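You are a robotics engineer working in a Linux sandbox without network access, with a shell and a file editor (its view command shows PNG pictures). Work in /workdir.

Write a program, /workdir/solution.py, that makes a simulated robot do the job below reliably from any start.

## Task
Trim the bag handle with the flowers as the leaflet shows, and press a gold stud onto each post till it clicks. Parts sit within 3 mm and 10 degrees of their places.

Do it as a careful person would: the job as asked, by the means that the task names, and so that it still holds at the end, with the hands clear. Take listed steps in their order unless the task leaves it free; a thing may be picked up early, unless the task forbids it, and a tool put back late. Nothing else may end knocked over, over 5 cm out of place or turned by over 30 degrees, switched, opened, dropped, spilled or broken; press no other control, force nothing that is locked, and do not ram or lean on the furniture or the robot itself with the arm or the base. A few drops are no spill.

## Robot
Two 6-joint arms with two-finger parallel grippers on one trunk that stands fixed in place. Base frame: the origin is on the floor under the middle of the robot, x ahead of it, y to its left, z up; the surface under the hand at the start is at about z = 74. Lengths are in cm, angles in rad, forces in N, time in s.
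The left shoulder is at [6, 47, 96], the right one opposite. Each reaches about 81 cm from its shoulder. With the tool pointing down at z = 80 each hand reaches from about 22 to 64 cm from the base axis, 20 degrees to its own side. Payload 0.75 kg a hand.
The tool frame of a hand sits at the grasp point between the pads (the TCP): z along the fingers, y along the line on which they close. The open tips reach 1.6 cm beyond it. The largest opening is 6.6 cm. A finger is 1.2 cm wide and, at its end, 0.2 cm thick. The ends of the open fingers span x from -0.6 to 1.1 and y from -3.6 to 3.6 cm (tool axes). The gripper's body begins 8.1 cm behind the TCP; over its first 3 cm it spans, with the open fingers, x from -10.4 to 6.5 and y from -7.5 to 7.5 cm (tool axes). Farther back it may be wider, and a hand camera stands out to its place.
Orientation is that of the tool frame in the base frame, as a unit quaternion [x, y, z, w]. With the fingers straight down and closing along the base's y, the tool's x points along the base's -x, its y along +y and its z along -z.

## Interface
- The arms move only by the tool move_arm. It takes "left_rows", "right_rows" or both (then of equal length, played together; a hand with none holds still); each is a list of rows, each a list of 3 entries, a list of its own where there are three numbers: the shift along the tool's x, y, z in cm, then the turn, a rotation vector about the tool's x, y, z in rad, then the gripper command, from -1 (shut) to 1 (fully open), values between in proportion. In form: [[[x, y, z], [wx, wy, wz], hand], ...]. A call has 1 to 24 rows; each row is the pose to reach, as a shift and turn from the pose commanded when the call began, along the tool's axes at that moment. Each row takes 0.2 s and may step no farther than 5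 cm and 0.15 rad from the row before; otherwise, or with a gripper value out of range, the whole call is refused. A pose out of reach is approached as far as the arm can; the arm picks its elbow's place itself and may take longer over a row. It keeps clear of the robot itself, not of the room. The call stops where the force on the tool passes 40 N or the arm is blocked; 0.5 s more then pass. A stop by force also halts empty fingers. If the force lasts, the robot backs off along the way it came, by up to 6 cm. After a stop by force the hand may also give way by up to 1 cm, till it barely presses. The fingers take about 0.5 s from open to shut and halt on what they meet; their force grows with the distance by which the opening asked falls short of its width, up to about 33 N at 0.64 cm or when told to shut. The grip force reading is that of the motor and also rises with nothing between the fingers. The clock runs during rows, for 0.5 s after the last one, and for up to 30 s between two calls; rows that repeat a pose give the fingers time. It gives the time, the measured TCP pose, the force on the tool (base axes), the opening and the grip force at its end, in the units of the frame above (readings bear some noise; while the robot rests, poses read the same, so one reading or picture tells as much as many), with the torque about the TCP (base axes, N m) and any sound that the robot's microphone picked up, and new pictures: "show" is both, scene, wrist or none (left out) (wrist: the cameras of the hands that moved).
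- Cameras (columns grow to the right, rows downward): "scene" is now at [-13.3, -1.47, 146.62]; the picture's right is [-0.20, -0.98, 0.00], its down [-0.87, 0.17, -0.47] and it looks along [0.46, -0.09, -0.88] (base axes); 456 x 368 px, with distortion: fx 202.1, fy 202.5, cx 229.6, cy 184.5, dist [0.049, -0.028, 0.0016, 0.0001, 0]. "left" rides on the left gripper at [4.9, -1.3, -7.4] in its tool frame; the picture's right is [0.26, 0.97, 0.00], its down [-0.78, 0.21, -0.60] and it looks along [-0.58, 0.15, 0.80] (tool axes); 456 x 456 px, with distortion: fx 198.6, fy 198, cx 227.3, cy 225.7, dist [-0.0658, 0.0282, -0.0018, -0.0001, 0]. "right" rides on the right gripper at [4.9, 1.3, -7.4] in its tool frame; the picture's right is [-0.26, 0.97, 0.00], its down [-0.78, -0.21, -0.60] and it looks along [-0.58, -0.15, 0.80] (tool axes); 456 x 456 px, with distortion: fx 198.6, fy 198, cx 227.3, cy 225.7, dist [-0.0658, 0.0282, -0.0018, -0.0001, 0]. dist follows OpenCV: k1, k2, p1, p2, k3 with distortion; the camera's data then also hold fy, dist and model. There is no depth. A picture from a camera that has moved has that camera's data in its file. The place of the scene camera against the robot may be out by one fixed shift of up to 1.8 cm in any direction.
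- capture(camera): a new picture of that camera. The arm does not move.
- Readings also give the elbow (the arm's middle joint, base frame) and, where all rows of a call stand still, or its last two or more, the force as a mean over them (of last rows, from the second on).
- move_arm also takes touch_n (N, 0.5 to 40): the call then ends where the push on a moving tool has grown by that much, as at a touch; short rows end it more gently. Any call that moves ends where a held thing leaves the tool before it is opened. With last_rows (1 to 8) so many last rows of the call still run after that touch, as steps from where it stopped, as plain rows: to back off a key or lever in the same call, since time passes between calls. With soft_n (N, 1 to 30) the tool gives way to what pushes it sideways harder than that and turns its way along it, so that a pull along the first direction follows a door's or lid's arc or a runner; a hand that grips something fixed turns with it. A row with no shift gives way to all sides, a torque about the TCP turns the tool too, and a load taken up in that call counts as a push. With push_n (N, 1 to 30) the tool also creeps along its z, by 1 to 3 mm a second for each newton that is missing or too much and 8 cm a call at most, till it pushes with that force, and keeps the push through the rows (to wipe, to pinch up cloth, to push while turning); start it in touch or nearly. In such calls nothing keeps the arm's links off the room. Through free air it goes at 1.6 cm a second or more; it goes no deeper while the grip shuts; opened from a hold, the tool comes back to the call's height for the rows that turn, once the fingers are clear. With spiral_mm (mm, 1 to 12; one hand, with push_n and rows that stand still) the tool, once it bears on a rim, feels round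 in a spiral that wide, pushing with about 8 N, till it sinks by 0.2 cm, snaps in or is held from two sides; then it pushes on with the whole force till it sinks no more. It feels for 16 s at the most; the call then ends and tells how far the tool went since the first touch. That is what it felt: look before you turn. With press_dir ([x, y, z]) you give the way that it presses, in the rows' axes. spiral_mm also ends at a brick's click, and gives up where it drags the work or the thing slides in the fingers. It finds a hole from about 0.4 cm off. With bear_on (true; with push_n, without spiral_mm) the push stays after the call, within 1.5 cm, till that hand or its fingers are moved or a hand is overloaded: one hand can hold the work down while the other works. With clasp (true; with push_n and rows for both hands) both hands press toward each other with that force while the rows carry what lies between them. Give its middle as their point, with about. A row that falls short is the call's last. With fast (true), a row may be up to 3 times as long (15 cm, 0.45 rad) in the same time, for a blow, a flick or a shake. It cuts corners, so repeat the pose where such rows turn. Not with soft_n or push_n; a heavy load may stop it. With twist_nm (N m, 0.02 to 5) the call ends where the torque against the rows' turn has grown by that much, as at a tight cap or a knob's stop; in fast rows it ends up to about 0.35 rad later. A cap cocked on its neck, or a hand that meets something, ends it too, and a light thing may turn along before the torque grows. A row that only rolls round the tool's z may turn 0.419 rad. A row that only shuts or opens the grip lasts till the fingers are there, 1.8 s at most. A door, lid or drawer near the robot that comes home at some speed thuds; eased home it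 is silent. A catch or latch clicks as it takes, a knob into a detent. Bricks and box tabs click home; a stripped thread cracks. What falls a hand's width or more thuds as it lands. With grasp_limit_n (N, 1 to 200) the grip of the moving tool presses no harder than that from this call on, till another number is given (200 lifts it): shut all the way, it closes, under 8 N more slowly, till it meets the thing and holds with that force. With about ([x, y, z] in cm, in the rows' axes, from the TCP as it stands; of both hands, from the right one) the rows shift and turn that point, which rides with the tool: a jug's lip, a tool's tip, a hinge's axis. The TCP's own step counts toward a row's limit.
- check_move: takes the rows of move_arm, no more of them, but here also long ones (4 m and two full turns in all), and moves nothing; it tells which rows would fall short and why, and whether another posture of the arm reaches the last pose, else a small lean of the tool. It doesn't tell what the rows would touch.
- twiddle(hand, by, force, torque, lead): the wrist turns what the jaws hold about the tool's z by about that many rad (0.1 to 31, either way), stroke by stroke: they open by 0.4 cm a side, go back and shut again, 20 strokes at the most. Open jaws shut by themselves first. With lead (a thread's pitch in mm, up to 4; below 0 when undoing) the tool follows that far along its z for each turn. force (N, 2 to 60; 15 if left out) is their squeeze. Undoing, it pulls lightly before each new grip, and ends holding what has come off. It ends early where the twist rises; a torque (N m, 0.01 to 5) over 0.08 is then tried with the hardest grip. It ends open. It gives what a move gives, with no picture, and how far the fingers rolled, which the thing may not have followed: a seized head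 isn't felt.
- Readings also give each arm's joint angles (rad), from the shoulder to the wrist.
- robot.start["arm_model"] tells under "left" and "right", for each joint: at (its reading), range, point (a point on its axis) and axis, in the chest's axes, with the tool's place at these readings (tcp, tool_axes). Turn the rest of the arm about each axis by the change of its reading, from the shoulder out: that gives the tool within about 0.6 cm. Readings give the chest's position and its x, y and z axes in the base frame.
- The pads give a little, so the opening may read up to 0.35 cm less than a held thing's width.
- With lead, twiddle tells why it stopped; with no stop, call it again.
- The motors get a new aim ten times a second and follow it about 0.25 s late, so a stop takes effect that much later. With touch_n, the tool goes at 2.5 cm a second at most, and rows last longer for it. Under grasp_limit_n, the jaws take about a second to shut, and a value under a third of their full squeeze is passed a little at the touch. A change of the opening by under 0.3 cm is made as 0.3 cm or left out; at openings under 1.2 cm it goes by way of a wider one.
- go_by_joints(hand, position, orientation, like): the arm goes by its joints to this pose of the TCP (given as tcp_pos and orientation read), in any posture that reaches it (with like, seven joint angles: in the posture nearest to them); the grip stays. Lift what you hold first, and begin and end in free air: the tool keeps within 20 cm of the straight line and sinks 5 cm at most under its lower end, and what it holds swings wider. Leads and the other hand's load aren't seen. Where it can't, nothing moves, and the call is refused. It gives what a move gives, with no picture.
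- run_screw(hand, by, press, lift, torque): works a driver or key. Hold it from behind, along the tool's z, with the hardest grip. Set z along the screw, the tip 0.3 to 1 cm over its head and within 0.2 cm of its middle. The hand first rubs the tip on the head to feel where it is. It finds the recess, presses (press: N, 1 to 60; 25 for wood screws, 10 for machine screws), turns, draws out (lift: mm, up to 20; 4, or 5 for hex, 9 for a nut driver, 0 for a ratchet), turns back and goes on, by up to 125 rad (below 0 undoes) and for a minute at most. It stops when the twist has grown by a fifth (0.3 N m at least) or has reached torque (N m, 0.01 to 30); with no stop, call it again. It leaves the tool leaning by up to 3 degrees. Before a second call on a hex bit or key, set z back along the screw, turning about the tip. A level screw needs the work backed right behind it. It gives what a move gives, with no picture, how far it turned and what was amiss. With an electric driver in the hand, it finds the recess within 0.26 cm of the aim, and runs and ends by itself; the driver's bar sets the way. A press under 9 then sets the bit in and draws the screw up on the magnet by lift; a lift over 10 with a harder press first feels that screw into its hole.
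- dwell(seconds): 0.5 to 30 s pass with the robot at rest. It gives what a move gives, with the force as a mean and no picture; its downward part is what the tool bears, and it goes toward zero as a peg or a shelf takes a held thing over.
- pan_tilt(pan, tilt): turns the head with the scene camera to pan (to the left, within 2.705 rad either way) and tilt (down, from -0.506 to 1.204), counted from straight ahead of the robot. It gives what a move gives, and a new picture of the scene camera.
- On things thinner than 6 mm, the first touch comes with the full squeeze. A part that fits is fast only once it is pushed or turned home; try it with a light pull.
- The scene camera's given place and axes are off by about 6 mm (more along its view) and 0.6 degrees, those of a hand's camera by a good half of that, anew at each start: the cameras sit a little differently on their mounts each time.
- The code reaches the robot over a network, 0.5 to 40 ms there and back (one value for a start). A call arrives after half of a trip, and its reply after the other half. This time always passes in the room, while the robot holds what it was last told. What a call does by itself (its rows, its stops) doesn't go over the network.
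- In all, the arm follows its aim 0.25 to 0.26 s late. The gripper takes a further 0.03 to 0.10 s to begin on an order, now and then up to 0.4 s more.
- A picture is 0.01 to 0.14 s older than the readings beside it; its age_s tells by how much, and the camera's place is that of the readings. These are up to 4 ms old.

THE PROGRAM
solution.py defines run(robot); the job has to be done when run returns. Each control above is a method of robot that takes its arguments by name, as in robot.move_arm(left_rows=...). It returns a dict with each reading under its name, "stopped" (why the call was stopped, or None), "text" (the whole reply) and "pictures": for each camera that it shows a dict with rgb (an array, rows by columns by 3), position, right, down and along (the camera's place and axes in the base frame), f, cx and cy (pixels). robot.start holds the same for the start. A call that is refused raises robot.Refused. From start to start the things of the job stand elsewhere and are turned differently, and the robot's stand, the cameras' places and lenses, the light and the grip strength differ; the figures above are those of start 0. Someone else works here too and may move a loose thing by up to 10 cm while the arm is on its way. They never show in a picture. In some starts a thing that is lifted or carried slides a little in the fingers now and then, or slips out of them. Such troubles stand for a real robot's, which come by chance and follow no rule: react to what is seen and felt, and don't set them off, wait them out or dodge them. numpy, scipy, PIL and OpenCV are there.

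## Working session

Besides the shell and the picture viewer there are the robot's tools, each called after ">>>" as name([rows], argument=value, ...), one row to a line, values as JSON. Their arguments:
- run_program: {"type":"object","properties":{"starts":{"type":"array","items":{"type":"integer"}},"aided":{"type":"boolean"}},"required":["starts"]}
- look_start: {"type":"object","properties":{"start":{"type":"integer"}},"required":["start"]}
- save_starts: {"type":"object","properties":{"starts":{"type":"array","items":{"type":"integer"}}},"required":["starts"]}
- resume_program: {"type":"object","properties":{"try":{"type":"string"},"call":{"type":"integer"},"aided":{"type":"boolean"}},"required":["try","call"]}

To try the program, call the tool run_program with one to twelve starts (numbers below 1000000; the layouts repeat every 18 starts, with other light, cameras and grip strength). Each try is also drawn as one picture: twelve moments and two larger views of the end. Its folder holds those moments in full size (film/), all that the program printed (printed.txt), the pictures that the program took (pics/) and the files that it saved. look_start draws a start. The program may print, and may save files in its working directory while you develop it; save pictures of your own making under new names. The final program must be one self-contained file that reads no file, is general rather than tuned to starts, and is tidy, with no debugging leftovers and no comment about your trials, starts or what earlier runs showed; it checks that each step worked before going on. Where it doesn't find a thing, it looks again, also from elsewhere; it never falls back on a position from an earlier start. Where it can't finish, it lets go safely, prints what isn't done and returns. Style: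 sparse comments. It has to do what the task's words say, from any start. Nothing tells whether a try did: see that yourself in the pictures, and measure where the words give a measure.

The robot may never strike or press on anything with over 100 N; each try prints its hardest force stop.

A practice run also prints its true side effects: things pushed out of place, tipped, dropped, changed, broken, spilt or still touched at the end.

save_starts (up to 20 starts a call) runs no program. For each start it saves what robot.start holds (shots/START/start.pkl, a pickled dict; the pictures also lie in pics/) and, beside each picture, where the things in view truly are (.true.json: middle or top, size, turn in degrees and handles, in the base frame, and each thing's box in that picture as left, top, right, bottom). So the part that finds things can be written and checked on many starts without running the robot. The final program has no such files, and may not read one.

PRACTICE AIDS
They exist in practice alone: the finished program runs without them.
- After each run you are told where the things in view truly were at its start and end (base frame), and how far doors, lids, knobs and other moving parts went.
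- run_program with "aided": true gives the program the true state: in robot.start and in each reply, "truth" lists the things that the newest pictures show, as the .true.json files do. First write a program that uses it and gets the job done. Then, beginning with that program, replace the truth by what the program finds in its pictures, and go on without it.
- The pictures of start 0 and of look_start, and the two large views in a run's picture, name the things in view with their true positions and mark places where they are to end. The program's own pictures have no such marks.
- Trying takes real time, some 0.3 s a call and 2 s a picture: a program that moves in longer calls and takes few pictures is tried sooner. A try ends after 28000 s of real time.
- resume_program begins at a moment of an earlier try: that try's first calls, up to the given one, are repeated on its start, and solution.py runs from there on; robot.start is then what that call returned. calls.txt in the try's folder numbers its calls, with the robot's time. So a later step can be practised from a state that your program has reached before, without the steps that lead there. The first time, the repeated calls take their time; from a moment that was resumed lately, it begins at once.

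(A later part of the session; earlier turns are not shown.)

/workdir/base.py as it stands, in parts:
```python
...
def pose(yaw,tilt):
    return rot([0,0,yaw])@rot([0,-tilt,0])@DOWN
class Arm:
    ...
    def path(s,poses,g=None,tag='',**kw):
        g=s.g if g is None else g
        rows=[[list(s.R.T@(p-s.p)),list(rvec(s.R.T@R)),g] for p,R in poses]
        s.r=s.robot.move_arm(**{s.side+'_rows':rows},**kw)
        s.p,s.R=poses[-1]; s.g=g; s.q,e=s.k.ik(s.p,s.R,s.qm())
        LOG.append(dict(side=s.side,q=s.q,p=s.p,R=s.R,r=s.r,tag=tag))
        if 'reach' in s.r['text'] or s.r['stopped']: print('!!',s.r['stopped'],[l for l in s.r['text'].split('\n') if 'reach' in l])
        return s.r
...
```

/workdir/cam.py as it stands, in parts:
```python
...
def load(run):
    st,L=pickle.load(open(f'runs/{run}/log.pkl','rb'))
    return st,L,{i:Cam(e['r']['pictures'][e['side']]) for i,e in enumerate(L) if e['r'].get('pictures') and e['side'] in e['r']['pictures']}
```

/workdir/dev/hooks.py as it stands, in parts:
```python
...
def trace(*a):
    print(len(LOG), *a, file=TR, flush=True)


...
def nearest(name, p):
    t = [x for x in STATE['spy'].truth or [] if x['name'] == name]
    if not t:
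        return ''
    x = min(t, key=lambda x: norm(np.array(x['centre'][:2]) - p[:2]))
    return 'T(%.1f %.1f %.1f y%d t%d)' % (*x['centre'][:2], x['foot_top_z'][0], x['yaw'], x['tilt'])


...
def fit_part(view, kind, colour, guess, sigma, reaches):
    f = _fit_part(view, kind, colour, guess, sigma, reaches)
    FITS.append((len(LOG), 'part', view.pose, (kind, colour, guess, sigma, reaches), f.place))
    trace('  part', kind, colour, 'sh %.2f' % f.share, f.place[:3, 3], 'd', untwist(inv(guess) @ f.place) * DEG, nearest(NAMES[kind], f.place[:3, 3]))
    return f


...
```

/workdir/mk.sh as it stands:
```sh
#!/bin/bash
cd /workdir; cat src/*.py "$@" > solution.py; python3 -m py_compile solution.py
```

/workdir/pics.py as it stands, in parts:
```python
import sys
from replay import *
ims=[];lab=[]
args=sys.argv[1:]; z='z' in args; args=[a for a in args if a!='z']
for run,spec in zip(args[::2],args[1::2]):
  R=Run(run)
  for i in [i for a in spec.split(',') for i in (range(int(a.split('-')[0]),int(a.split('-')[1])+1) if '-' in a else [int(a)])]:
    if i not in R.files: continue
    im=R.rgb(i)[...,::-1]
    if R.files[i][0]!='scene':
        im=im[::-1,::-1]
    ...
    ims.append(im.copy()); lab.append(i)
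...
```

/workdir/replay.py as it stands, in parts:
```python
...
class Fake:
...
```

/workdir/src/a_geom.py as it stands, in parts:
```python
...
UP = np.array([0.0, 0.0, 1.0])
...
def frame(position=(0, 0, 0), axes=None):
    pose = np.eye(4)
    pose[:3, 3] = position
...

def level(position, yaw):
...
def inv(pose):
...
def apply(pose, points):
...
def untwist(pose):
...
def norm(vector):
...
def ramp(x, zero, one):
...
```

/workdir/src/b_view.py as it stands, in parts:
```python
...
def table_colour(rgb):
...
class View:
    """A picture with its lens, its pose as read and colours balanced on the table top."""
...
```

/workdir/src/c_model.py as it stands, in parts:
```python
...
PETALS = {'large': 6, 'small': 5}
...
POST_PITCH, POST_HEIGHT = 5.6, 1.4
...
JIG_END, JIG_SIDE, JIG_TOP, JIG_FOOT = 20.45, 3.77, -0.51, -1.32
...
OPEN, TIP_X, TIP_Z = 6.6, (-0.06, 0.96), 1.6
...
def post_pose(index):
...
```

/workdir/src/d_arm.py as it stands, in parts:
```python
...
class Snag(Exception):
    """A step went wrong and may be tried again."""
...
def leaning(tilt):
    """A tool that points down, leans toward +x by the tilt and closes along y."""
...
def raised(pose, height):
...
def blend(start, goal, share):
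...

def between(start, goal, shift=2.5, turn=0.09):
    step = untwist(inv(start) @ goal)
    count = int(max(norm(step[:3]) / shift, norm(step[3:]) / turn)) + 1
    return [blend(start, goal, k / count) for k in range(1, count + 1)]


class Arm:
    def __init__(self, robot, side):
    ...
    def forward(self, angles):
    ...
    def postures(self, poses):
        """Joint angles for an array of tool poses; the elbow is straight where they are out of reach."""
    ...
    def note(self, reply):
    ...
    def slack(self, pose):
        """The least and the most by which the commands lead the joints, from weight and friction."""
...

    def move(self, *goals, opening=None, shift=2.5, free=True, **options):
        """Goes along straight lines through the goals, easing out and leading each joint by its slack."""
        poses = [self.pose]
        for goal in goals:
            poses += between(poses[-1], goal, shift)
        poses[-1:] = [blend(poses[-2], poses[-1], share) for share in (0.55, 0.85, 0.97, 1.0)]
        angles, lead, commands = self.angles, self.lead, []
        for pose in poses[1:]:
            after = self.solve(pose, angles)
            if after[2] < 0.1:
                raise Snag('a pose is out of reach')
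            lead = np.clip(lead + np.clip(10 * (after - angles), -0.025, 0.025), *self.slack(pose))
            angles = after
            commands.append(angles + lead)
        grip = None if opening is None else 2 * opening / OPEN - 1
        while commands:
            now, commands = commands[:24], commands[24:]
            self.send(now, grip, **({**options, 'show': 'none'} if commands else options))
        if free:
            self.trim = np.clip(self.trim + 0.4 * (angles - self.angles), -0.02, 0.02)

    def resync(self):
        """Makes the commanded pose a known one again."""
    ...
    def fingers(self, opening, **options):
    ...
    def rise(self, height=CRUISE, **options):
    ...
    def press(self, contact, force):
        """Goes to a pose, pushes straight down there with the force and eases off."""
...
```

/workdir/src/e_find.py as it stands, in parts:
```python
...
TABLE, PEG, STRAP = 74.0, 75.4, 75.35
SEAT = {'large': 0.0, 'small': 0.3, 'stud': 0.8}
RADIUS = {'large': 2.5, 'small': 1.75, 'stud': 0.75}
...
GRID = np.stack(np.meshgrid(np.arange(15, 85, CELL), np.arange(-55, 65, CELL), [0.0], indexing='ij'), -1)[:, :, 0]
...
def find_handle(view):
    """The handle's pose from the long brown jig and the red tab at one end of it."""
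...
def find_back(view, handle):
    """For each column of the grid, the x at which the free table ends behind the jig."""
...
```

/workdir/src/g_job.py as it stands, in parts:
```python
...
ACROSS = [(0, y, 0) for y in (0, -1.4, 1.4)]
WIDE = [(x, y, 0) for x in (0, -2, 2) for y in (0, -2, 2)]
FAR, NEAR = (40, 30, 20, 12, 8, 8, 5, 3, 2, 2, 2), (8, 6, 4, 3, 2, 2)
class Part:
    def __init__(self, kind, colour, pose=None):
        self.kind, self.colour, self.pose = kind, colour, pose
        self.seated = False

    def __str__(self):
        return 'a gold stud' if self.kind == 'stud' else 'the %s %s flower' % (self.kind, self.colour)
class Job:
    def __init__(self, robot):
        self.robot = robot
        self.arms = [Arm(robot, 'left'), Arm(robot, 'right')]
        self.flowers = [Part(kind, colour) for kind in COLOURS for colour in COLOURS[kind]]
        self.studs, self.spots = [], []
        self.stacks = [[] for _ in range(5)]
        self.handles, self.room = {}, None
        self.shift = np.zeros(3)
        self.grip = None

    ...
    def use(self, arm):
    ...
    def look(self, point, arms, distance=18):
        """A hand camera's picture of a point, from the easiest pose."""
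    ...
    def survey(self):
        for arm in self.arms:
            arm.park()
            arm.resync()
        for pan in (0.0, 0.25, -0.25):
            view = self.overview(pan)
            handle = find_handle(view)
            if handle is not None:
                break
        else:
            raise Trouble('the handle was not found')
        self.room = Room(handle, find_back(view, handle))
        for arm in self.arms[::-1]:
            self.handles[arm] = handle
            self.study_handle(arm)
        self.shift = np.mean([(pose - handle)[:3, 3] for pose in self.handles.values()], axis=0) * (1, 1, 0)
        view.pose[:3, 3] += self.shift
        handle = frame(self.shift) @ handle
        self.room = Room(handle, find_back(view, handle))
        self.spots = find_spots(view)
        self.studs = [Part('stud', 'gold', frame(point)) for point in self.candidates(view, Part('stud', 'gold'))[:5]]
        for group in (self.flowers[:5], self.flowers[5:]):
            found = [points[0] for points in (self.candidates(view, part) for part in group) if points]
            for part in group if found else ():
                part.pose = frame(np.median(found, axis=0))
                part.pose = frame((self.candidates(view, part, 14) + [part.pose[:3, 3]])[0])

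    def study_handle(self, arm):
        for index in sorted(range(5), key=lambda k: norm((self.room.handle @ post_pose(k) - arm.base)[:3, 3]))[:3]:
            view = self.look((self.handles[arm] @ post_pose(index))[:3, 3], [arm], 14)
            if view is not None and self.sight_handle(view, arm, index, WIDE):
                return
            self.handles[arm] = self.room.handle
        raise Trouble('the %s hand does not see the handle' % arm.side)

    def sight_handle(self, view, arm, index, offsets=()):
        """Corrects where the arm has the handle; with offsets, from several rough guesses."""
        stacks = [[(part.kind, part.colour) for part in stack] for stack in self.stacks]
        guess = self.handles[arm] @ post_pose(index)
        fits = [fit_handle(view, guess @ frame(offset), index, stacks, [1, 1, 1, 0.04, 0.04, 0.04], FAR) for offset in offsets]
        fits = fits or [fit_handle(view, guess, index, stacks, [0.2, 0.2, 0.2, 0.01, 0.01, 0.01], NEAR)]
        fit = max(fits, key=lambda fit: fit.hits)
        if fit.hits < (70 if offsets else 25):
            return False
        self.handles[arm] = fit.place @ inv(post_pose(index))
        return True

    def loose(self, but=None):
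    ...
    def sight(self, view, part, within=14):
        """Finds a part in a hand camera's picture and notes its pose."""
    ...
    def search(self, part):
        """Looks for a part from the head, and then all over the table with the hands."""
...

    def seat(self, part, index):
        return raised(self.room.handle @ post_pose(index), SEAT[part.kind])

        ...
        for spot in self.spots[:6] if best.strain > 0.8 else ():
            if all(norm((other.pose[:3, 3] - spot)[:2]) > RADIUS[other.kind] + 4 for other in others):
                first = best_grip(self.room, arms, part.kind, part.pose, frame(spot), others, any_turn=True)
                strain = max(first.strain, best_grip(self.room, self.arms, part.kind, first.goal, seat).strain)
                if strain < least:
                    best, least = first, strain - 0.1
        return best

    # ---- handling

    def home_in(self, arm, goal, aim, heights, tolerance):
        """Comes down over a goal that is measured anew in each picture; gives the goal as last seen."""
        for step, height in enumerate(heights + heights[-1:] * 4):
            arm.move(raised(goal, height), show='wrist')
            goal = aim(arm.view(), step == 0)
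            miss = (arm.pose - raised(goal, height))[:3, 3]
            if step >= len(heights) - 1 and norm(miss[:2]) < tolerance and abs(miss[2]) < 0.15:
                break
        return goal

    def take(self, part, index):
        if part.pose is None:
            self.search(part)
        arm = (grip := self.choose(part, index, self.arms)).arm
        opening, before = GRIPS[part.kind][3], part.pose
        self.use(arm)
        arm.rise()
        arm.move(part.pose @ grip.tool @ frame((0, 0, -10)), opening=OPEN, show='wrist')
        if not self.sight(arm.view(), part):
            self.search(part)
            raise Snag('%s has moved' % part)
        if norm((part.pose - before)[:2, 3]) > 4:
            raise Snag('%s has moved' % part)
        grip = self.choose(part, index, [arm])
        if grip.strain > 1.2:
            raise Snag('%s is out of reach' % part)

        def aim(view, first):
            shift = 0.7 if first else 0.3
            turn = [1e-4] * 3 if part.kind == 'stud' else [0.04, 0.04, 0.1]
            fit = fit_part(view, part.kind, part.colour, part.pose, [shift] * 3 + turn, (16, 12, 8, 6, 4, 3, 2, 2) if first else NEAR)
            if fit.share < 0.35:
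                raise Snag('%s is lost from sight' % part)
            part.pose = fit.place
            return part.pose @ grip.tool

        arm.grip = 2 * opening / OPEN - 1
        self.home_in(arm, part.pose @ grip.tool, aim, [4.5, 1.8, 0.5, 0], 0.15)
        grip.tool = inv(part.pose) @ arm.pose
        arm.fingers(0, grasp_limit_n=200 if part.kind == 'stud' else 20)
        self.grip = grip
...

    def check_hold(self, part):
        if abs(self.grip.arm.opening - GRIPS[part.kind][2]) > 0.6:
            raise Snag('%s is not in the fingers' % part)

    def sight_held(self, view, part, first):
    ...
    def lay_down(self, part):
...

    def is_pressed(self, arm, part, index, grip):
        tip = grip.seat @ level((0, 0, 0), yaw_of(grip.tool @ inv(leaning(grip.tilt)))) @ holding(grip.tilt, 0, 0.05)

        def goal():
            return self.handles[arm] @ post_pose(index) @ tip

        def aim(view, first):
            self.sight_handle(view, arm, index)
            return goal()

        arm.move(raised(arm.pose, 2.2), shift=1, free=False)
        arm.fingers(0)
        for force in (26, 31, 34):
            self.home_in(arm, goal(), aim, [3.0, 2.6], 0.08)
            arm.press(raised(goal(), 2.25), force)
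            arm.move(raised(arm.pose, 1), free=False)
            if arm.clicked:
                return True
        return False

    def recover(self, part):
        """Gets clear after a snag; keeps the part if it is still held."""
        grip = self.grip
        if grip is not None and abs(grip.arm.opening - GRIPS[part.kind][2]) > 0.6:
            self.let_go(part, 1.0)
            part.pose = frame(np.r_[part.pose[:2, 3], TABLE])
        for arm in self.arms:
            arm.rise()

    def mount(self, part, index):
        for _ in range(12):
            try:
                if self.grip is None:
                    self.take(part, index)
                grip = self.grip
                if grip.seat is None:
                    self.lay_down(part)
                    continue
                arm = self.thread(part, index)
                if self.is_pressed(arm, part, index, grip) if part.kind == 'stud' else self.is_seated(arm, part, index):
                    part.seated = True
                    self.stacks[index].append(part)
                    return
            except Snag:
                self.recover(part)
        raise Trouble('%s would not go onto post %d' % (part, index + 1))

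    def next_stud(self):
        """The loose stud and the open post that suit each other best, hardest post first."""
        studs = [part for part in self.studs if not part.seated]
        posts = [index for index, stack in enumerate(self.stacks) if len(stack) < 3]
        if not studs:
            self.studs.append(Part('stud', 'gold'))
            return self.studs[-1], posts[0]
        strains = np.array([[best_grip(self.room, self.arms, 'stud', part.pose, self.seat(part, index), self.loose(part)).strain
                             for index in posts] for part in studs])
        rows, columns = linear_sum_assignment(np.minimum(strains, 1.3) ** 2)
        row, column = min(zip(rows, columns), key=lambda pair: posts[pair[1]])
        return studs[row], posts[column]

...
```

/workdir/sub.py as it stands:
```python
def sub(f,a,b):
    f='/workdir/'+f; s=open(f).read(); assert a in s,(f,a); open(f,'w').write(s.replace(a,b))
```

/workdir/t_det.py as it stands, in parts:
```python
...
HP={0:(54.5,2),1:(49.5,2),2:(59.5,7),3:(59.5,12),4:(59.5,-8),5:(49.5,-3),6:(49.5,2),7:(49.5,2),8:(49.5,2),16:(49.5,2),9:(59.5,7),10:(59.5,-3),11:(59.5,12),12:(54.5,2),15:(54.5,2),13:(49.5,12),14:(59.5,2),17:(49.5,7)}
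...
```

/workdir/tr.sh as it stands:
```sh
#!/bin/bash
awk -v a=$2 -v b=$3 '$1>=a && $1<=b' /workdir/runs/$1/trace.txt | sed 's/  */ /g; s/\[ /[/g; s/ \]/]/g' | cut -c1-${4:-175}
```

```bash
cd /workdir && python3 pics.py 015_start4 8,47,48,52,56,63,68,130,134 && ./tr.sh 015_start4 47 70 140 | head -40
```

```text
47 part large blue sh 0.67 [37.95 21.49 79.35] d [0.11 -0.12 0.08 -0.27 0.03 0.29] T(38.0 21.6 79.4 y-91 t1)
47 opening 4.55
47 LAY_DOWN the large blue flower
48 !! move_arm stopped in row 9 (left hand): the held thing left the tool; the commanded pose is now the measured one []
49 SNAG the left arm was stopped
49 RECOVER the large blue flower
50 TAKE the large blue flower 1
50 choose right tilt 0.68 strain 1.10 [58.8 -2.31 75.35]
53 part large blue sh 0.76 [39.7 -0.22 73.78] d [-0.92 1.03 -1.62 4.89 -1.21 -2.63] T(39.3 -0.5 73.8 y-18 t6)
53 choose right tilt 0.62 strain 1.20 [58.8 -2.31 75.35]
53 SNAG the large blue flower is out of reach
53 RECOVER the large blue flower
53 TAKE the large blue flower 1
53 choose right tilt 0.62 strain 1.20 [58.8 -2.31 75.35]
55 part large blue sh 0.88 [39.16 0.09 73.97] d [1.58 0.13 -1.43 2.84 2.51 2.48] T(39.3 -0.5 73.8 y-18 t6)
55 choose right tilt 0.68 strain 1.14 [58.8 -2.31 75.35]
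56 part large blue sh 0.82 [39.09 -0.29 73.99] d [0.02 -0.38 0.05 0.69 -0.52 0.12] T(39.3 -0.5 73.8 y-18 t6)
57 part large blue sh 0.78 [39.05 -0.15 74.01] d [-0.07 0.12 0.01 -0.09 0.42 0.1] T(39.3 -0.5 73.8 y-18 t6)
58 part large blue sh 0.70 [39.07 -0.08 74.02] d [0.01 0.07 0. 0.02 -0.39 0.05] T(39.3 -0.5 73.8 y-18 t6)
59 part large blue sh 0.73 [39.09 -0.08 74.02] d [0.02 0.01 0.01 -0.35 -0.32 -1.21] T(39.3 -0.5 73.8 y-19 t6)
60 part large blue sh 0.74 [39.09 -0.09 74.03] d [0. -0.01 0.01 -0.55 -0. -0.34] T(39.3 -0.5 73.8 y-19 t5)
61 part large blue sh 0.73 [39.1 -0.13 74.03] d [0.02 -0.03 0. -0.03 0.11 -0.26] T(39.3 -0.5 73.8 y-20 t5)
62 part large blue sh 0.70 [39.1 -0.11 74.01] d [0. 0.02 -0.02 -0.05 -0.12 0.06] T(39.3 -0.5 73.8 y-20 t5)
63 part large blue sh 0.72 [39.1 -0.11 74.02] d [-0. 0. 0.01 -0.14 -0.05 -0.36] T(39.3 -0.5 73.8 y-20 t5)
64 !! move_arm stopped in row 1 (right hand): the held thing left the tool; the commanded pose is now the measured one []
65 SNAG the right arm was stopped
65 RECOVER the large blue flower
66 TAKE the large blue flower 1
66 choose right tilt 0.62 strain 1.12 [58.8 -2.31 75.35]
69 part large blue sh 0.71 [37.84 -4.18 73.47] d [-1.1 1.31 -1.93 1.2 -2.95 -1.07] T(37.4 -4.2 74.0 y-26 t0)
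69 SNAG the large blue flower has moved
69 RECOVER the large blue flower
69 TAKE the large blue flower 1
69 choose right tilt 0.62 strain 1.21 [58.8 -2.31 75.35]
70 part large blue sh 0.87 [37.59 -4.08 73.68] d [-0.65 1.81 -1.72 -0.1 -3.3 -2.64] T(37.4 -4.2 74.0 y-26 t0)
70 choose right tilt 0.62 strain 1.16 [58.8 -2.31 75.35]
```

View /workdir/v/a.png

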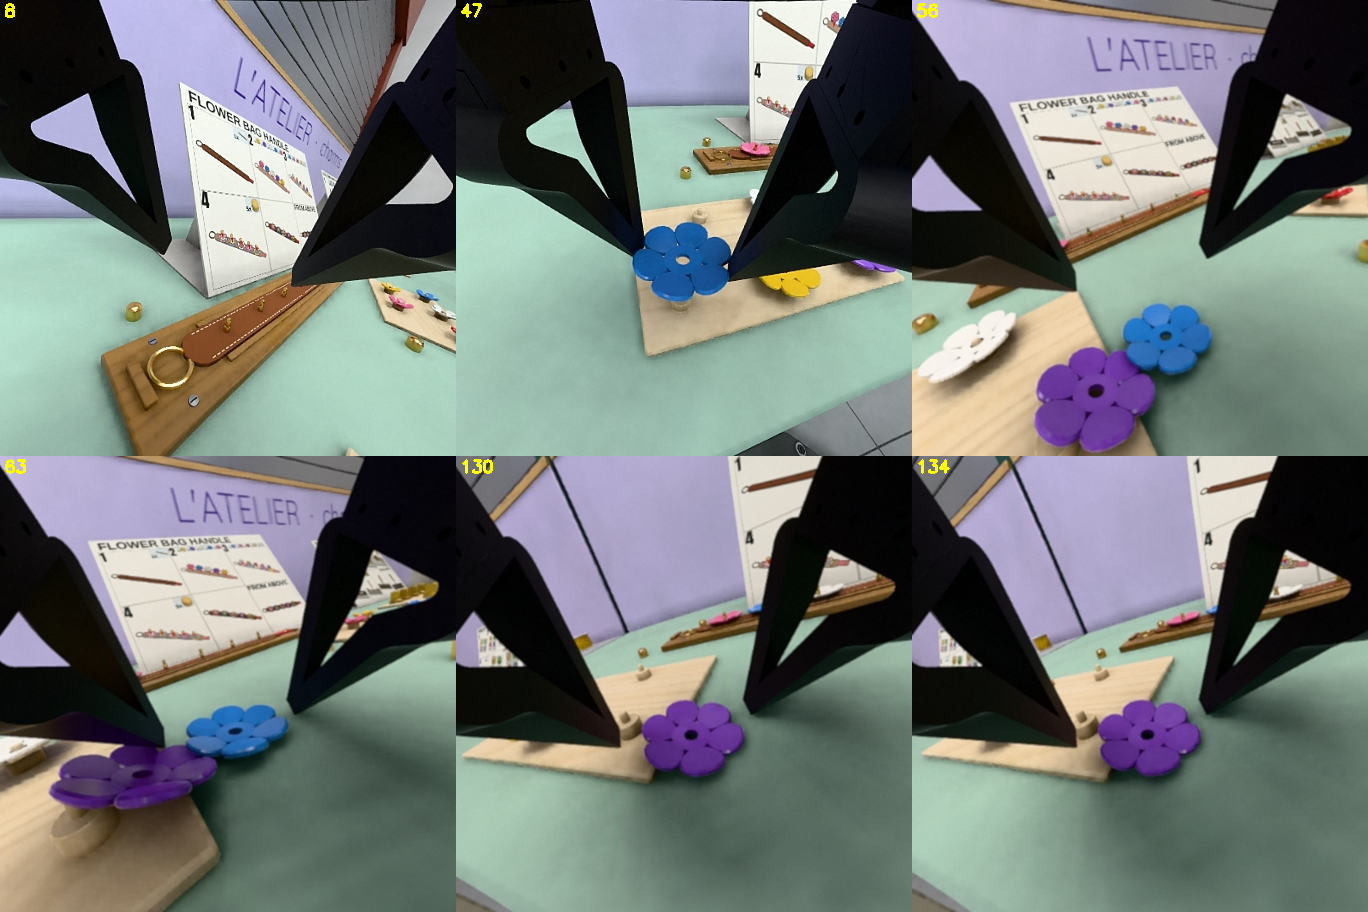

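```bash
cd /workdir && cp -r src src_v2 && cat > src/f_plan.py <<'E'


# ---------------------------------------------------------------- choosing arm and grip

PAD = np.array([(1.45, 0, -0.55), (0.96, 0, 1.6), (-0.06, 0, 1.6), (-0.55, 0, -0.55)])
BODY = np.array([(x, y, -8.1) for x, half in ((-10.4, 4), (-3, 7.5), (3, 7.5), (6.5, 3)) for y in (-half, 0, half)])
LEAFLET_LEAN = 0.45
TRUNK_X = 24.6
TILTS = (-0.45, -0.3, -0.15, 0.0, 0.1, 0.2, 0.3, 0.4, 0.5, 0.56, 0.62, 0.68, 0.74)

# Per kind: the fingertips' height over the foot, the height gripped, the width held and the opening to come with.
GRIPS = {'large': (0.15, 0.55, 4.52, 6.0), 'small': (0.22, 0.5, 3.1, 4.7), 'stud': (0.35, 0.5, 1.36, 3.0)}
# Turns from a petal to the tool at which the fingers sit firmly.
SPINS = {'large': (0.0,), 'small': (np.pi / 10, -np.pi / 10), 'stud': (0.0,)}


def holding(tilt, low, high):
    """The tool with its lowest tip at one height and the middle of its pads over the origin at another."""
    pad = apply(leaning(tilt), PAD)
    pad[:, 2] += low - pad[:, 2].min()
    cuts = [a[0] + (b[0] - a[0]) * (high - a[2]) / (b[2] - a[2])
            for a, b in zip(pad, pad[1:]) if (a[2] - high) * (b[2] - high) < 0]
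    return frame((-np.mean(cuts), 0, pad[0, 2] - apply(leaning(tilt), PAD)[0, 2])) @ leaning(tilt)


def turns_of(count, first=0.0):
    return np.array([level((0, 0, 0), first + 2 * np.pi * k / count) for k in range(count)])


def riding(poses, points):
    return np.einsum('nij,kj->nki', poses[:, :3, :3], points) + poses[:, None, :3, 3]


def worst(terms):
    """A soft maximum."""
    return np.sum(np.maximum(terms, 0) ** 6, 0) ** (1 / 6)


class Room:
    """What the hands have to keep clear of."""

    def __init__(self, handle, back):
        self.handle, self.back = handle, back

    def strain(self, arm, poses, reserve=0.0):
        """How awkward each tool pose is; from 1 on it is not to be used."""
        joints = []
        for lift in (0, 5):
            angles = arm.postures(raised(poses, lift))
            spare = np.minimum(angles - arm.limits[0], arm.limits[1] - angles).min(1) - reserve
            joints.append([(0.9 - angles[:, 2]) / 0.65, (0.25 - spare) / 0.25, abs(angles[:, 3]) / 1.7,
                           (0.75 - angles[:, 4]) / 0.5, abs(angles[:, 5]) / 2.3])
        body = riding(poses, BODY)
        foot = np.interp(body[..., 1], GRID[0, :, 1], self.back)
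        leaflet = foot + LEAFLET_LEAN * (body[..., 2] - TABLE) - body[..., 0]
        trunk = riding(poses, [(0, 0, -8)])[:, 0]
        trunk = trunk[:, 0] + 0.3 * np.maximum(trunk[:, 2] - 88, 0) - TRUNK_X
        return worst([*np.max(joints, axis=0), (5 - leaflet.min(1)) / 3.5, (5 - trunk) / 4.3,
                      (TABLE + 5 - body[..., 2].min(1)) / 3.5])

    def gaps(self, points, others):
        jig = apply(inv(self.handle), points)
        boxes = [(JIG_END, JIG_SIDE, JIG_TOP), (2 * POST_PITCH + 2.5, 2.5, 1.2)]
        gaps = [np.max(np.dstack([abs(jig[..., 0]) - x, abs(jig[..., 1]) - y, jig[..., 2] - z]), axis=2) for x, y, z in boxes]
        gaps += [np.maximum(norm((points - part.pose[:3, 3])[..., :2]) - RADIUS[part.kind], points[..., 2] - part.pose[2, 3] - 1.4)
                 for part in others]
        return np.min(gaps, axis=(0, 2))

    def crowding(self, poses, opening, others):
        """How near the open fingertips and the gripper's body come to the jig or to other parts; from 1 on they touch."""
        tips = [(x, side * (opening / 2 + y), z) for side in (-1, 1)
                for x, y, z in ((-0.06, 0.1, 1.6), (0.96, 0.1, 1.6), (-0.3, 0.4, 0.5), (1.2, 0.4, 0.5))]
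        return np.maximum(1 - self.gaps(riding(poses, tips), others) / 0.5, 1 - self.gaps(riding(poses, BODY), others) / 1.2)


class Grip:
    """An arm, a tool pose in the part's frame, and the pose that the part is to get by it."""

    def __init__(self, strain, arm, tool, goal):
        self.strain, self.arm, self.tool, self.goal = strain, arm, tool, goal
        self.seat = None


def best_grip(room, arm, kind, start, goal, others=(), any_turn=False, failed=()):
    """The easiest way for a hand to take a part from one pose to another, unlike the grips that failed."""
    low, high, _, opening = GRIPS[kind]
    best = None
    for spin in SPINS[kind]:
        turns = turns_of(PETALS.get(kind, 24), spin)
        ends = turns_of(24) if any_turn else turns
        for tilt in TILTS:
            hold = holding(tilt, low, high)
            tools = start @ turns @ hold
            take = worst([room.strain(arm, tools), 0.9 * room.crowding(tools, opening, others)])
            take += sum(0.25 * ramp(abs(tools[:, :3, 1] @ tool[:3, 1]), 0.9, 0.97) for tool in failed)
            put = room.strain(arm, goal @ ends @ hold)
            if any_turn:
                put = worst([put, 0.9 * room.crowding(goal @ ends @ hold, opening, others)])
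            strain = worst([take.min(), put.min()]) + 0.1 * abs(tilt - 0.3)
            if best is None or strain < best.strain:
                turn = turns[take.argmin()]
                best = Grip(strain, arm, turn @ hold, goal @ ends[put.argmin()] @ inv(turn))
    return best
E
cat > t_plan.py <<'E'
from t_det import *
import os
O=pickle.load(open('lay.pkl','rb'))
class P:
    def __init__(s,kind,pose): s.kind,s.pose=kind,pose
for k in range(18):
    st=pickle.load(open(f'shots/{k}/start.pkl','rb'))
    if k==0: arms=[Arm(Fake(st),s) for s in ('left','right')]
    h=level(HP[k]+(STRAP,),-np.pi/2)
    f=f'runs/013_start{k}/log.pkl'
    if os.path.exists(f):
        p=pickle.load(open(f,'rb'))[1][2][2]['pictures']['scene']; v=View(p,table_colour(p['rgb'].astype(float)))
        hs=find_handle(v); v.pose[:2,3]+=(h-hs)[:2,3]
        back=find_back(v,h)
    else: back=np.full(GRID.shape[1],HP[k][0]+12)
    room=Room(h,back)
    g=lambda n:[t for (nm,_),t in O[k]['T'].items() if nm==n]
    s=''; t0=time.time()
    B=lambda *a,**kw:min((best_grip(room,arm,*a,**kw) for arm in arms),key=lambda b:b.strain)
    fmt=lambda b:' %s%d:%d'%(b.arm.side[0].upper(),100*np.arcsin(-b.tool[2,0]*-1)*-1 if 0 else 100*np.arcsin(-b.tool[2,0]),100*b.strain)
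    for kind in ('large','small'):
        s+=' |'
        for i,t in enumerate(g(kind+' flower')[:5]):
            s+=fmt(B(kind,level(t['centre'][:2]+[75.4],np.radians(t['yaw'])),raised(h@post_pose(i),SEAT[kind])))
    s+=' | post'
    for i in range(5): s+=fmt(B('stud',level((HP[k][0]-14,0,74),0),raised(h@post_pose(i),.8)))
    s+=' | pick'
    for t in g('press stud'): s+=fmt(B('stud',level(t['centre'][:2]+[74],0),frame((38,0,74)),any_turn=True))
    print(k,s)
E
python3 t_plan.py 2>&1 | tail -18
```

```text
0  | L10:47 L20:81 L40:76 R56:43 L20:168 | L74:120 R74:130 L56:46 R40:55 R20:53 | post L30:6 L40:30 L50:52 R40:45 R30:21 | pick L20:4 R0:52 L19:7 L30:30 L19:4
1  | L0:18 L10:70 L30:54 R30:34 R56:104 | R20:167 R62:107 R40:83 R20:57 R0:59 | post L20:7 L20:11 L30:36 R30:21 R19:4 | pick R9:12 R10:12 R-45:67 L-45:69 L30:43
2  | L20:46 L30:74 L50:76 L68:103 L20:167 | L20:167 R20:167 L74:69 R74:100 R49:92 | post L30:16 L40:22 L50:45 L67:72 R56:60 | pick R20:5 L0:52 L20:5 L9:11 L39:36
3  | L10:37 L20:61 L30:66 L49:86 L68:110 | L50:57 L20:167 L40:24 L74:70 R74:103 | post L30:16 L40:17 L40:26 L56:50 L67:75 | pick L0:53 L10:39 L19:10 R0:43 L0:50
4  | L61:87 L74:129 R61:70 R40:15 R62:73 | R74:136 R62:95 R40:81 R30:61 R20:53 | post L61:63 R62:68 R50:40 R39:17 R30:16 | pick R10:12 L74:101 L20:11 R9:23 R0:46
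5  | L10:37 L20:78 R68:74 R40:55 R74:109 | R68:111 R39:87 L56:39 R10:31 R0:37 | post L20:6 L30:29 R30:26 R19:4 R19:7 | pick R-44:67 L0:54 L20:9 R20:6 R10:25
6  | L0:18 L10:57 L30:55 R50:43 L74:118 | L62:90 R61:106 L40:32 R20:52 R0:58 | post L20:7 L20:11 L30:36 R30:21 R19:4 | pick R19:4 R-14:64 R19:4 L10:13 L20:44
7  | L0:19 L10:66 L30:56 R40:35 R74:117 | L74:96 R62:101 L50:37 R30:49 R10:42 | post L20:7 L20:11 L30:36 R30:21 R19:4 | pick R-14:63 R19:6 R-45:79 L-44:68
8  | L10:8 L9:46 L30:40 R30:19 R56:69 | R20:167 R61:106 L62:59 R20:52 R10:58 | post L20:7 L20:11 L30:36 R30:21 R19:4 | pick R-44:67 L0:57 R10:12 R10:20
9  | L20:42 L30:76 L50:81 L68:106 L20:167 | L74:89 R20:167 L56:38 R74:103 R56:94 | post L30:16 L40:22 L50:45 L67:72 R56:60 | pick R74:107 L9:11 L19:4 L19:9 L19:6
10  | L39:74 L62:106 L74:141 R62:73 L19:168 | R19:167 R74:120 R62:85 R40:60 R30:59 | post L50:40 L61:66 R62:64 R50:39 R39:16 | pick R10:31 L10:38 R19:7 L19:4
11  | L20:29 L20:54 L30:60 L49:86 L68:107 | L50:54 L67:72 L40:31 L56:42 R74:99 | post L30:16 L40:17 L40:26 L56:50 L67:75 | pick R10:33 L9:11 L9:11
12  | L10:46 L30:74 L40:75 R56:48 L20:167 | L56:63 R74:130 L50:35 R39:49 R19:53 | post L30:6 L40:30 L50:52 R40:45 R30:21 | pick L9:11 L67:92 R19:4 R9:33 L20:10
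13  | L0:18 L-14:39 L10:28 L9:56 L30:84 | L40:60 L74:106 L30:19 L56:61 R40:76 | post L10:3 L20:4 L20:6 L30:18 L40:40 | pick L9:11 L39:62 L-14:63 L9:12 L10:29
14  | L30:45 L40:80 L62:86 R62:56 L19:168 | R19:167 R20:167 L74:96 R56:81 R39:71 | post L40:19 L50:42 L61:71 R62:62 R50:39 | pick L0:44 L20:5 R30:14 L0:43 R39:39
15  | L20:25 L30:62 L50:58 R40:45 R50:50 | R20:167 R74:133 L62:56 R39:64 R20:67 | post L30:6 L40:30 L50:52 R40:45 R30:21 | pick R30:12 L20:4 R20:6 R20:7
16  | L0:27 L10:62 L30:57 R62:66 L74:120 | L62:82 R61:102 L40:32 R30:45 R10:48 | post L20:7 L20:11 L30:36 R30:21 R19:4 | pick L-45:72 L30:53 L30:39 R10:42 R30:42
17  | L0:23 L-14:54 L10:46 L30:70 L50:106 | L62:89 R20:166 L40:36 R39:65 R20:66 | post L20:4 L20:7 L20:16 L40:40 R30:19 | pick L-14:63 R-45:67 L0:54 R10:30 L9:12
```

```bash
cd /workdir && python3 - <<'E'
from sub import sub
sub('src/f_plan.py','0.62, 0.68, 0.74)','0.62, 0.68, 0.74, 0.8, 0.86)')
sub('src/d_arm.py','''def between(start, goal, shift=2.5, turn=0.09):
    step = untwist(inv(start) @ goal)
    count = int(max(norm(step[:3]) / shift, norm(step[3:]) / turn)) + 1
    return [blend(start, goal, k / count) for k in range(1, count + 1)]


''','')
sub('src/d_arm.py','''    def move(self, *goals, opening=None, shift=2.5, free=True, **options):
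        """Goes along straight lines through the goals, easing out and leading each joint by its slack."""
        poses = [self.pose]
        for goal in goals:
            poses += between(poses[-1], goal, shift)
''','''    def route(self, start, goal, shift):
        """Poses along a straight line that turn the way the joints would."""
        first, last = self.postures(np.array([start, goal]))
        axes = Rotation.from_matrix([self.forward(angles)[:3, :3] for angles in np.linspace(first, last, 13)])
        turn = 12 * (axes[:-1].inv() * axes[1:]).magnitude().max()
        count = int(max(norm((goal - start)[:3, 3]) / shift, turn / 0.09)) + 1
        return [frame(start[:3, 3] + share * (goal - start)[:3, 3], self.forward(first + share * (last - first))[:3, :3])
                for share in np.arange(1, count) / count] + [goal]

    def reaches(self, pose):
        angles = self.postures(pose[None])[0]
        return angles[2] > 0.12 and np.all(angles > self.limits[0]) and np.all(angles < self.limits[1])

    def move(self, *goals, opening=None, shift=2.5, free=True, **options):
        """Goes along straight lines through the goals, easing out and leading each joint by its slack."""
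        poses = [self.pose]
        for goal in goals:
            if not self.reaches(goal):
                raise Snag('a pose is out of reach')
            poses += self.route(poses[-1], goal, shift)
''')
sub('src/d_arm.py','''            if after[2] < 0.1:
                raise Snag('a pose is out of reach')
''','')
sub('src/d_arm.py','''        if free:
''','''        if free and norm((self.pose - poses[-1])[:3, 3]) < 0.8:
''')

f='src/g_job.py'
sub(f,"""        self.seated = False
""","""        self.seated = False
        self.failed = []
""")
sub(f,"self.handles, self.room = {}, None","self.posts, self.room = {}, None")
sub(f,"""            self.handles[arm] = handle
            self.study_handle(arm)
        self.shift = np.mean([(pose - handle)[:3, 3] for pose in self.handles.values()], axis=0) * (1, 1, 0)
""","""            self.study_handle(arm)
        self.shift = np.mean([(posts[2] - handle)[:3, 3] for posts in self.posts.values()], axis=0) * (1, 1, 0)
""")
sub(f,"""        for index in sorted(range(5), key=lambda k: norm((self.room.handle @ post_pose(k) - arm.base)[:3, 3]))[:3]:
            view = self.look((self.handles[arm] @ post_pose(index))[:3, 3], [arm], 14)
            if view is not None and self.sight_handle(view, arm, index, WIDE):
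                return
            self.handles[arm] = self.room.handle
""","""        self.posts[arm] = posts = [self.room.handle @ post_pose(k) for k in range(5)]
        for index in sorted(range(5), key=lambda k: norm((posts[k] - arm.base)[:3, 3]))[:3]:
            view = self.look(posts[index][:3, 3], [arm], 14)
            if view is not None and self.sight_handle(view, arm, index, WIDE):
                self.posts[arm] = [posts[index] @ inv(post_pose(index)) @ post_pose(k) for k in range(5)]
                return
""")
sub(f,'''"""Corrects where the arm has the handle; with''','''"""Corrects where the arm has a post; with''')
sub(f,"guess = self.handles[arm] @ post_pose(index)","guess = self.posts[arm][index]")
sub(f,"self.handles[arm] = fit.place @ inv(post_pose(index))","self.posts[arm][index] = fit.place")
s=open(f).read().replace("self.handles[arm] @ post_pose(index)","self.posts[arm][index]").replace("inv(self.posts[arm][index])","inv(self.posts[arm][index])")
a=s.index("    def seat(self, part, index):"); b=s.index("    # ---- handling")
s=s[:a]+'''    def direct(self, part, start, index, arms, others=(), failed=()):
        """The easiest grip that takes a part straight to its post."""
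        grips = []
        for arm in arms:
            seat = raised(self.posts[arm][index], SEAT[part.kind])
            grips.append(best_grip(self.room, arm, part.kind, start, seat, others, failed=failed))
            grips[-1].seat = inv(self.posts[arm][index]) @ grips[-1].goal
        return min(grips, key=lambda grip: grip.strain)

    def choose(self, part, index, arms):
        """A grip that takes the part to its post or, where that is too awkward, to a clear spot on the way."""
        others = self.loose(part)
        best = self.direct(part, part.pose, index, arms, others, part.failed)
        least = best.strain - 0.12
        for spot in self.clear_spots(others)[:5] if best.strain > 0.8 else ():
            for arm in arms:
                first = best_grip(self.room, arm, part.kind, part.pose, frame(spot), others, True, part.failed)
                if first.strain < least:
                    strain = worst([first.strain, self.direct(part, first.goal, index, self.arms).strain])
                    if strain < least:
                        best, least = first, strain - 0.05
        return best

    def clear_spots(self, others):
        return [spot for spot in self.spots
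                if all(norm((other.pose[:3, 3] - spot)[:2]) > RADIUS[other.kind] + 4 for other in others)]

'''+s[b:]
s=s.replace("best_grip(self.room, self.arms, 'stud', part.pose, self.seat(part, index), self.loose(part)).strain","self.direct(part, part.pose, index, self.arms, self.loose(part)).strain")
s=s.replace("seat = raised(self.posts[arm][index], SEAT[part.kind])\n        turn","seat = raised(self.posts[arm][index], SEAT[part.kind])\n        turn")
open(f,'w').write(s)
E
grep -n "handles\|grip.seat\|\.tilt" src/g_job.py dev/hooks.py
```

```text
src/g_job.py:264:            return self.posts[arm][index] @ grip.seat @ grip.tool
src/g_job.py:296:        tip = grip.seat @ level((0, 0, 0), yaw_of(grip.tool @ inv(leaning(grip.tilt)))) @ holding(grip.tilt, 0, 0.05)
src/g_job.py:330:                if grip.seat is None:
dev/hooks.py:64:    rel = untwist(inv(f.place) @ job.grip.arm.pose @ inv(job.grip.tool) @ inv(job.grip.seat)) * DEG if job.grip and job.grip.seat is not None else ''
dev/hooks.py:85:            trace('  choose', r.arm.side, 'tilt', r.tilt, 'strain %.2f' % r.strain, 'relay' if r.seat is None else '', r.goal[:3, 3])
```

```bash
cd /workdir && python3 - <<'E'
from sub import sub
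f='src/g_job.py'
s=open(f).read()
a=s.index("    def home_in("); b=s.index("    def check_hold(")
s=s[:a]+'''    def home_in(self, arm, goal, aim, heights, tolerance):
        """Comes down over a goal that is measured anew in each picture; gives the goal as last seen."""
        for step, height in enumerate(heights + heights[-1:] * 3):
            arm.move(raised(goal, height), show='wrist')
            if step and arm.pose[2, 3] > goal[2, 3] + height + 0.5:
                raise Snag('something is in the way')
            goal = aim(arm.view(), step == 0)
            miss = (arm.pose - raised(goal, height))[:3, 3]
            if step >= len(heights) - 1 and norm(miss[:2]) < tolerance and abs(miss[2]) < 0.15:
                break
        return goal

    def approach(self, part, index):
        """Brings the best hand near enough to see a part and its neighbours; gives the grip for it."""
        if part.pose is None:
            self.search(part)
        grip = self.choose(part, index, self.arms)
        arm, before = grip.arm, part.pose
        stands = np.array([raised(before @ grip.tool @ frame((0, 0, -back)), up) for back, up in ((10, 0), (6, 4), (4, 7))])
        self.use(arm)
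        arm.rise()
        arm.move(stands[np.argmin(self.room.strain(arm, stands) + (0, 0.15, 0.3))], opening=OPEN, show='wrist')
        view = arm.view()
        if not self.sight(view, part):
            self.search(part)
            raise Snag('%s has moved' % part)
        if norm((part.pose - before)[:2, 3]) > 4:
            raise Snag('%s has moved' % part)
        for other in self.loose(part):
            if norm((other.pose - part.pose)[:2, 3]) < 8 and not other.kind == part.kind == 'stud':
                self.sight(view, other, 4)
        return self.choose(part, index, [arm])

    def take(self, part, index):
        def aim(view, first):
            shift = 0.7 if first else 0.3
            turn = [1e-4] * 3 if part.kind == 'stud' else [0.04, 0.04, 0.1]
            fit = fit_part(view, part.kind, part.colour, part.pose, [shift] * 3 + turn, (16, 12, 8, 6, 4, 3, 2, 2) if first else NEAR)
            if fit.share < 0.35:
                raise Snag('%s is lost from sight' % part)
            part.pose = fit.place
            return part.pose @ grip.tool

        grip = self.approach(part, index)
        arm = grip.arm
        part.failed.append(part.pose @ grip.tool)
        arm.grip = 2 * GRIPS[part.kind][3] / OPEN - 1
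        self.home_in(arm, part.pose @ grip.tool, aim, [4.5, 1.8, 0.5, 0], 0.15)
        grip.tool = inv(part.pose) @ arm.pose
        self.grip = grip
        arm.fingers(0, grasp_limit_n=200 if part.kind == 'stud' else 20)
        self.check_hold(part)
        arm.move(raised(arm.pose, 2), shift=0.7, free=False)
        arm.rise(show='wrist')
        self.sight_held(arm.view(), part, True)
        part.failed.clear()

'''+s[b:]
a=s.index("    def is_pressed("); b=s.index("    def recover(")
s=s[:a]+'''    def is_pressed(self, arm, part, index):
        """Pushes a stud home with the shut fingertips."""
        def aim(view, first):
            self.sight_handle(view, arm, index, ACROSS if first else ())
            return self.posts[arm][index] @ tip

        arm.move(raised(arm.pose, 2.5), shift=1, free=False)
        arm.fingers(0)
        post = self.posts[arm][index]
        tips = np.vstack([turns_of(24) @ holding(tilt, STUD_TOP, STUD_TOP + 0.05) for tilt in TILTS if tilt >= 0])
        turn = Rotation.from_matrix((inv(arm.pose) @ post @ tips)[:, :3, :3]).magnitude()
        tip = tips[np.argmin(self.room.strain(arm, post @ tips, 0.05) + 0.3 * turn)]
        for force in (26, 31, 34):
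            self.home_in(arm, self.posts[arm][index] @ tip, aim, [1.2, 0.4], 0.08)
            arm.press(self.posts[arm][index] @ tip, force)
            arm.move(raised(arm.pose, 1), free=False)
            if arm.clicked:
                return True
        return False

'''+s[b:]
s=s.replace("self.is_pressed(arm, part, index, grip)","self.is_pressed(arm, part, index)")
s=s.replace("SWEEP =","STUD_TOP = 2.25\nSWEEP =")
open(f,'w').write(s)
sub('dev/hooks.py',"'tilt', r.tilt,","'tilt %.2f' % np.arcsin(-r.tool[2, 0]),")
E
cat > dev/spiral.py <<'E'


def _run(robot):
    job = Job(robot)
    job.survey()
    part = job.studs[0]
    index = 1
    for _ in range(5):
        try:
            if job.grip is None:
                job.take(part, index)
            if job.grip.seat is not None:
                break
            job.lay_down(part)
        except Snag:
            job.recover(part)
    grip, arm = job.grip, job.grip.arm
    print(arm.side, np.arcsin(-grip.tool[2, 0]))
    goal = lambda: job.posts[arm][index] @ grip.seat @ grip.tool

    def aim(view, first):
        job.sight_held(view, part, first)
        job.sight_handle(view, arm, index, ACROSS if first else ())
        return goal()

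    def state():
        aim(arm.view(), False)
        w = (inv(job.posts[arm][index]) @ part.pose)[:3, 3]
        return '%s %s' % (w, nearest('press stud', part.pose[:3, 3]))
    for off in [(0, 0), (.15, 0), (0, .15), (-.25, 0), (0, -.25), (.25, .25), (-.25, .25)]:
        job.home_in(arm, goal(), aim, [4, 2.8, 2.1], 0.08)
        g = job.posts[arm][index] @ frame((*off, 0)) @ grip.seat @ grip.tool
        arm.move(raised(g, 1.15), shift=0.3, free=False, show='wrist')
        s1 = state()
        down = (arm.pose[:3, :3].T @ -UP).tolist()
        r = robot.move_arm(**{arm.side + '_rows': [[[0, 0, 0], [0, 0, 0], -1.0]] * 2}, push_n=3, spiral_mm=4, press_dir=down, show='wrist')
        t0 = arm.reply['time']
        arm.note(r)
        print(off, s1, '->', state(), '%.0fs' % (r['time'] - t0), r['stopped'], [l[:150] for l in r['text'].split('\n') if 'felt' in l or 'spiral' in l or 'heard' in l or 'touch' in l])
        trace(r['text'])
        arm.resync()
        arm.move(raised(arm.pose, 2), shift=0.5, free=False)
        if abs(arm.opening - 1.36) > .5:
            break
E
./mk.sh dev/hooks.py dev/spiral.py
```

```text
(no output)
```

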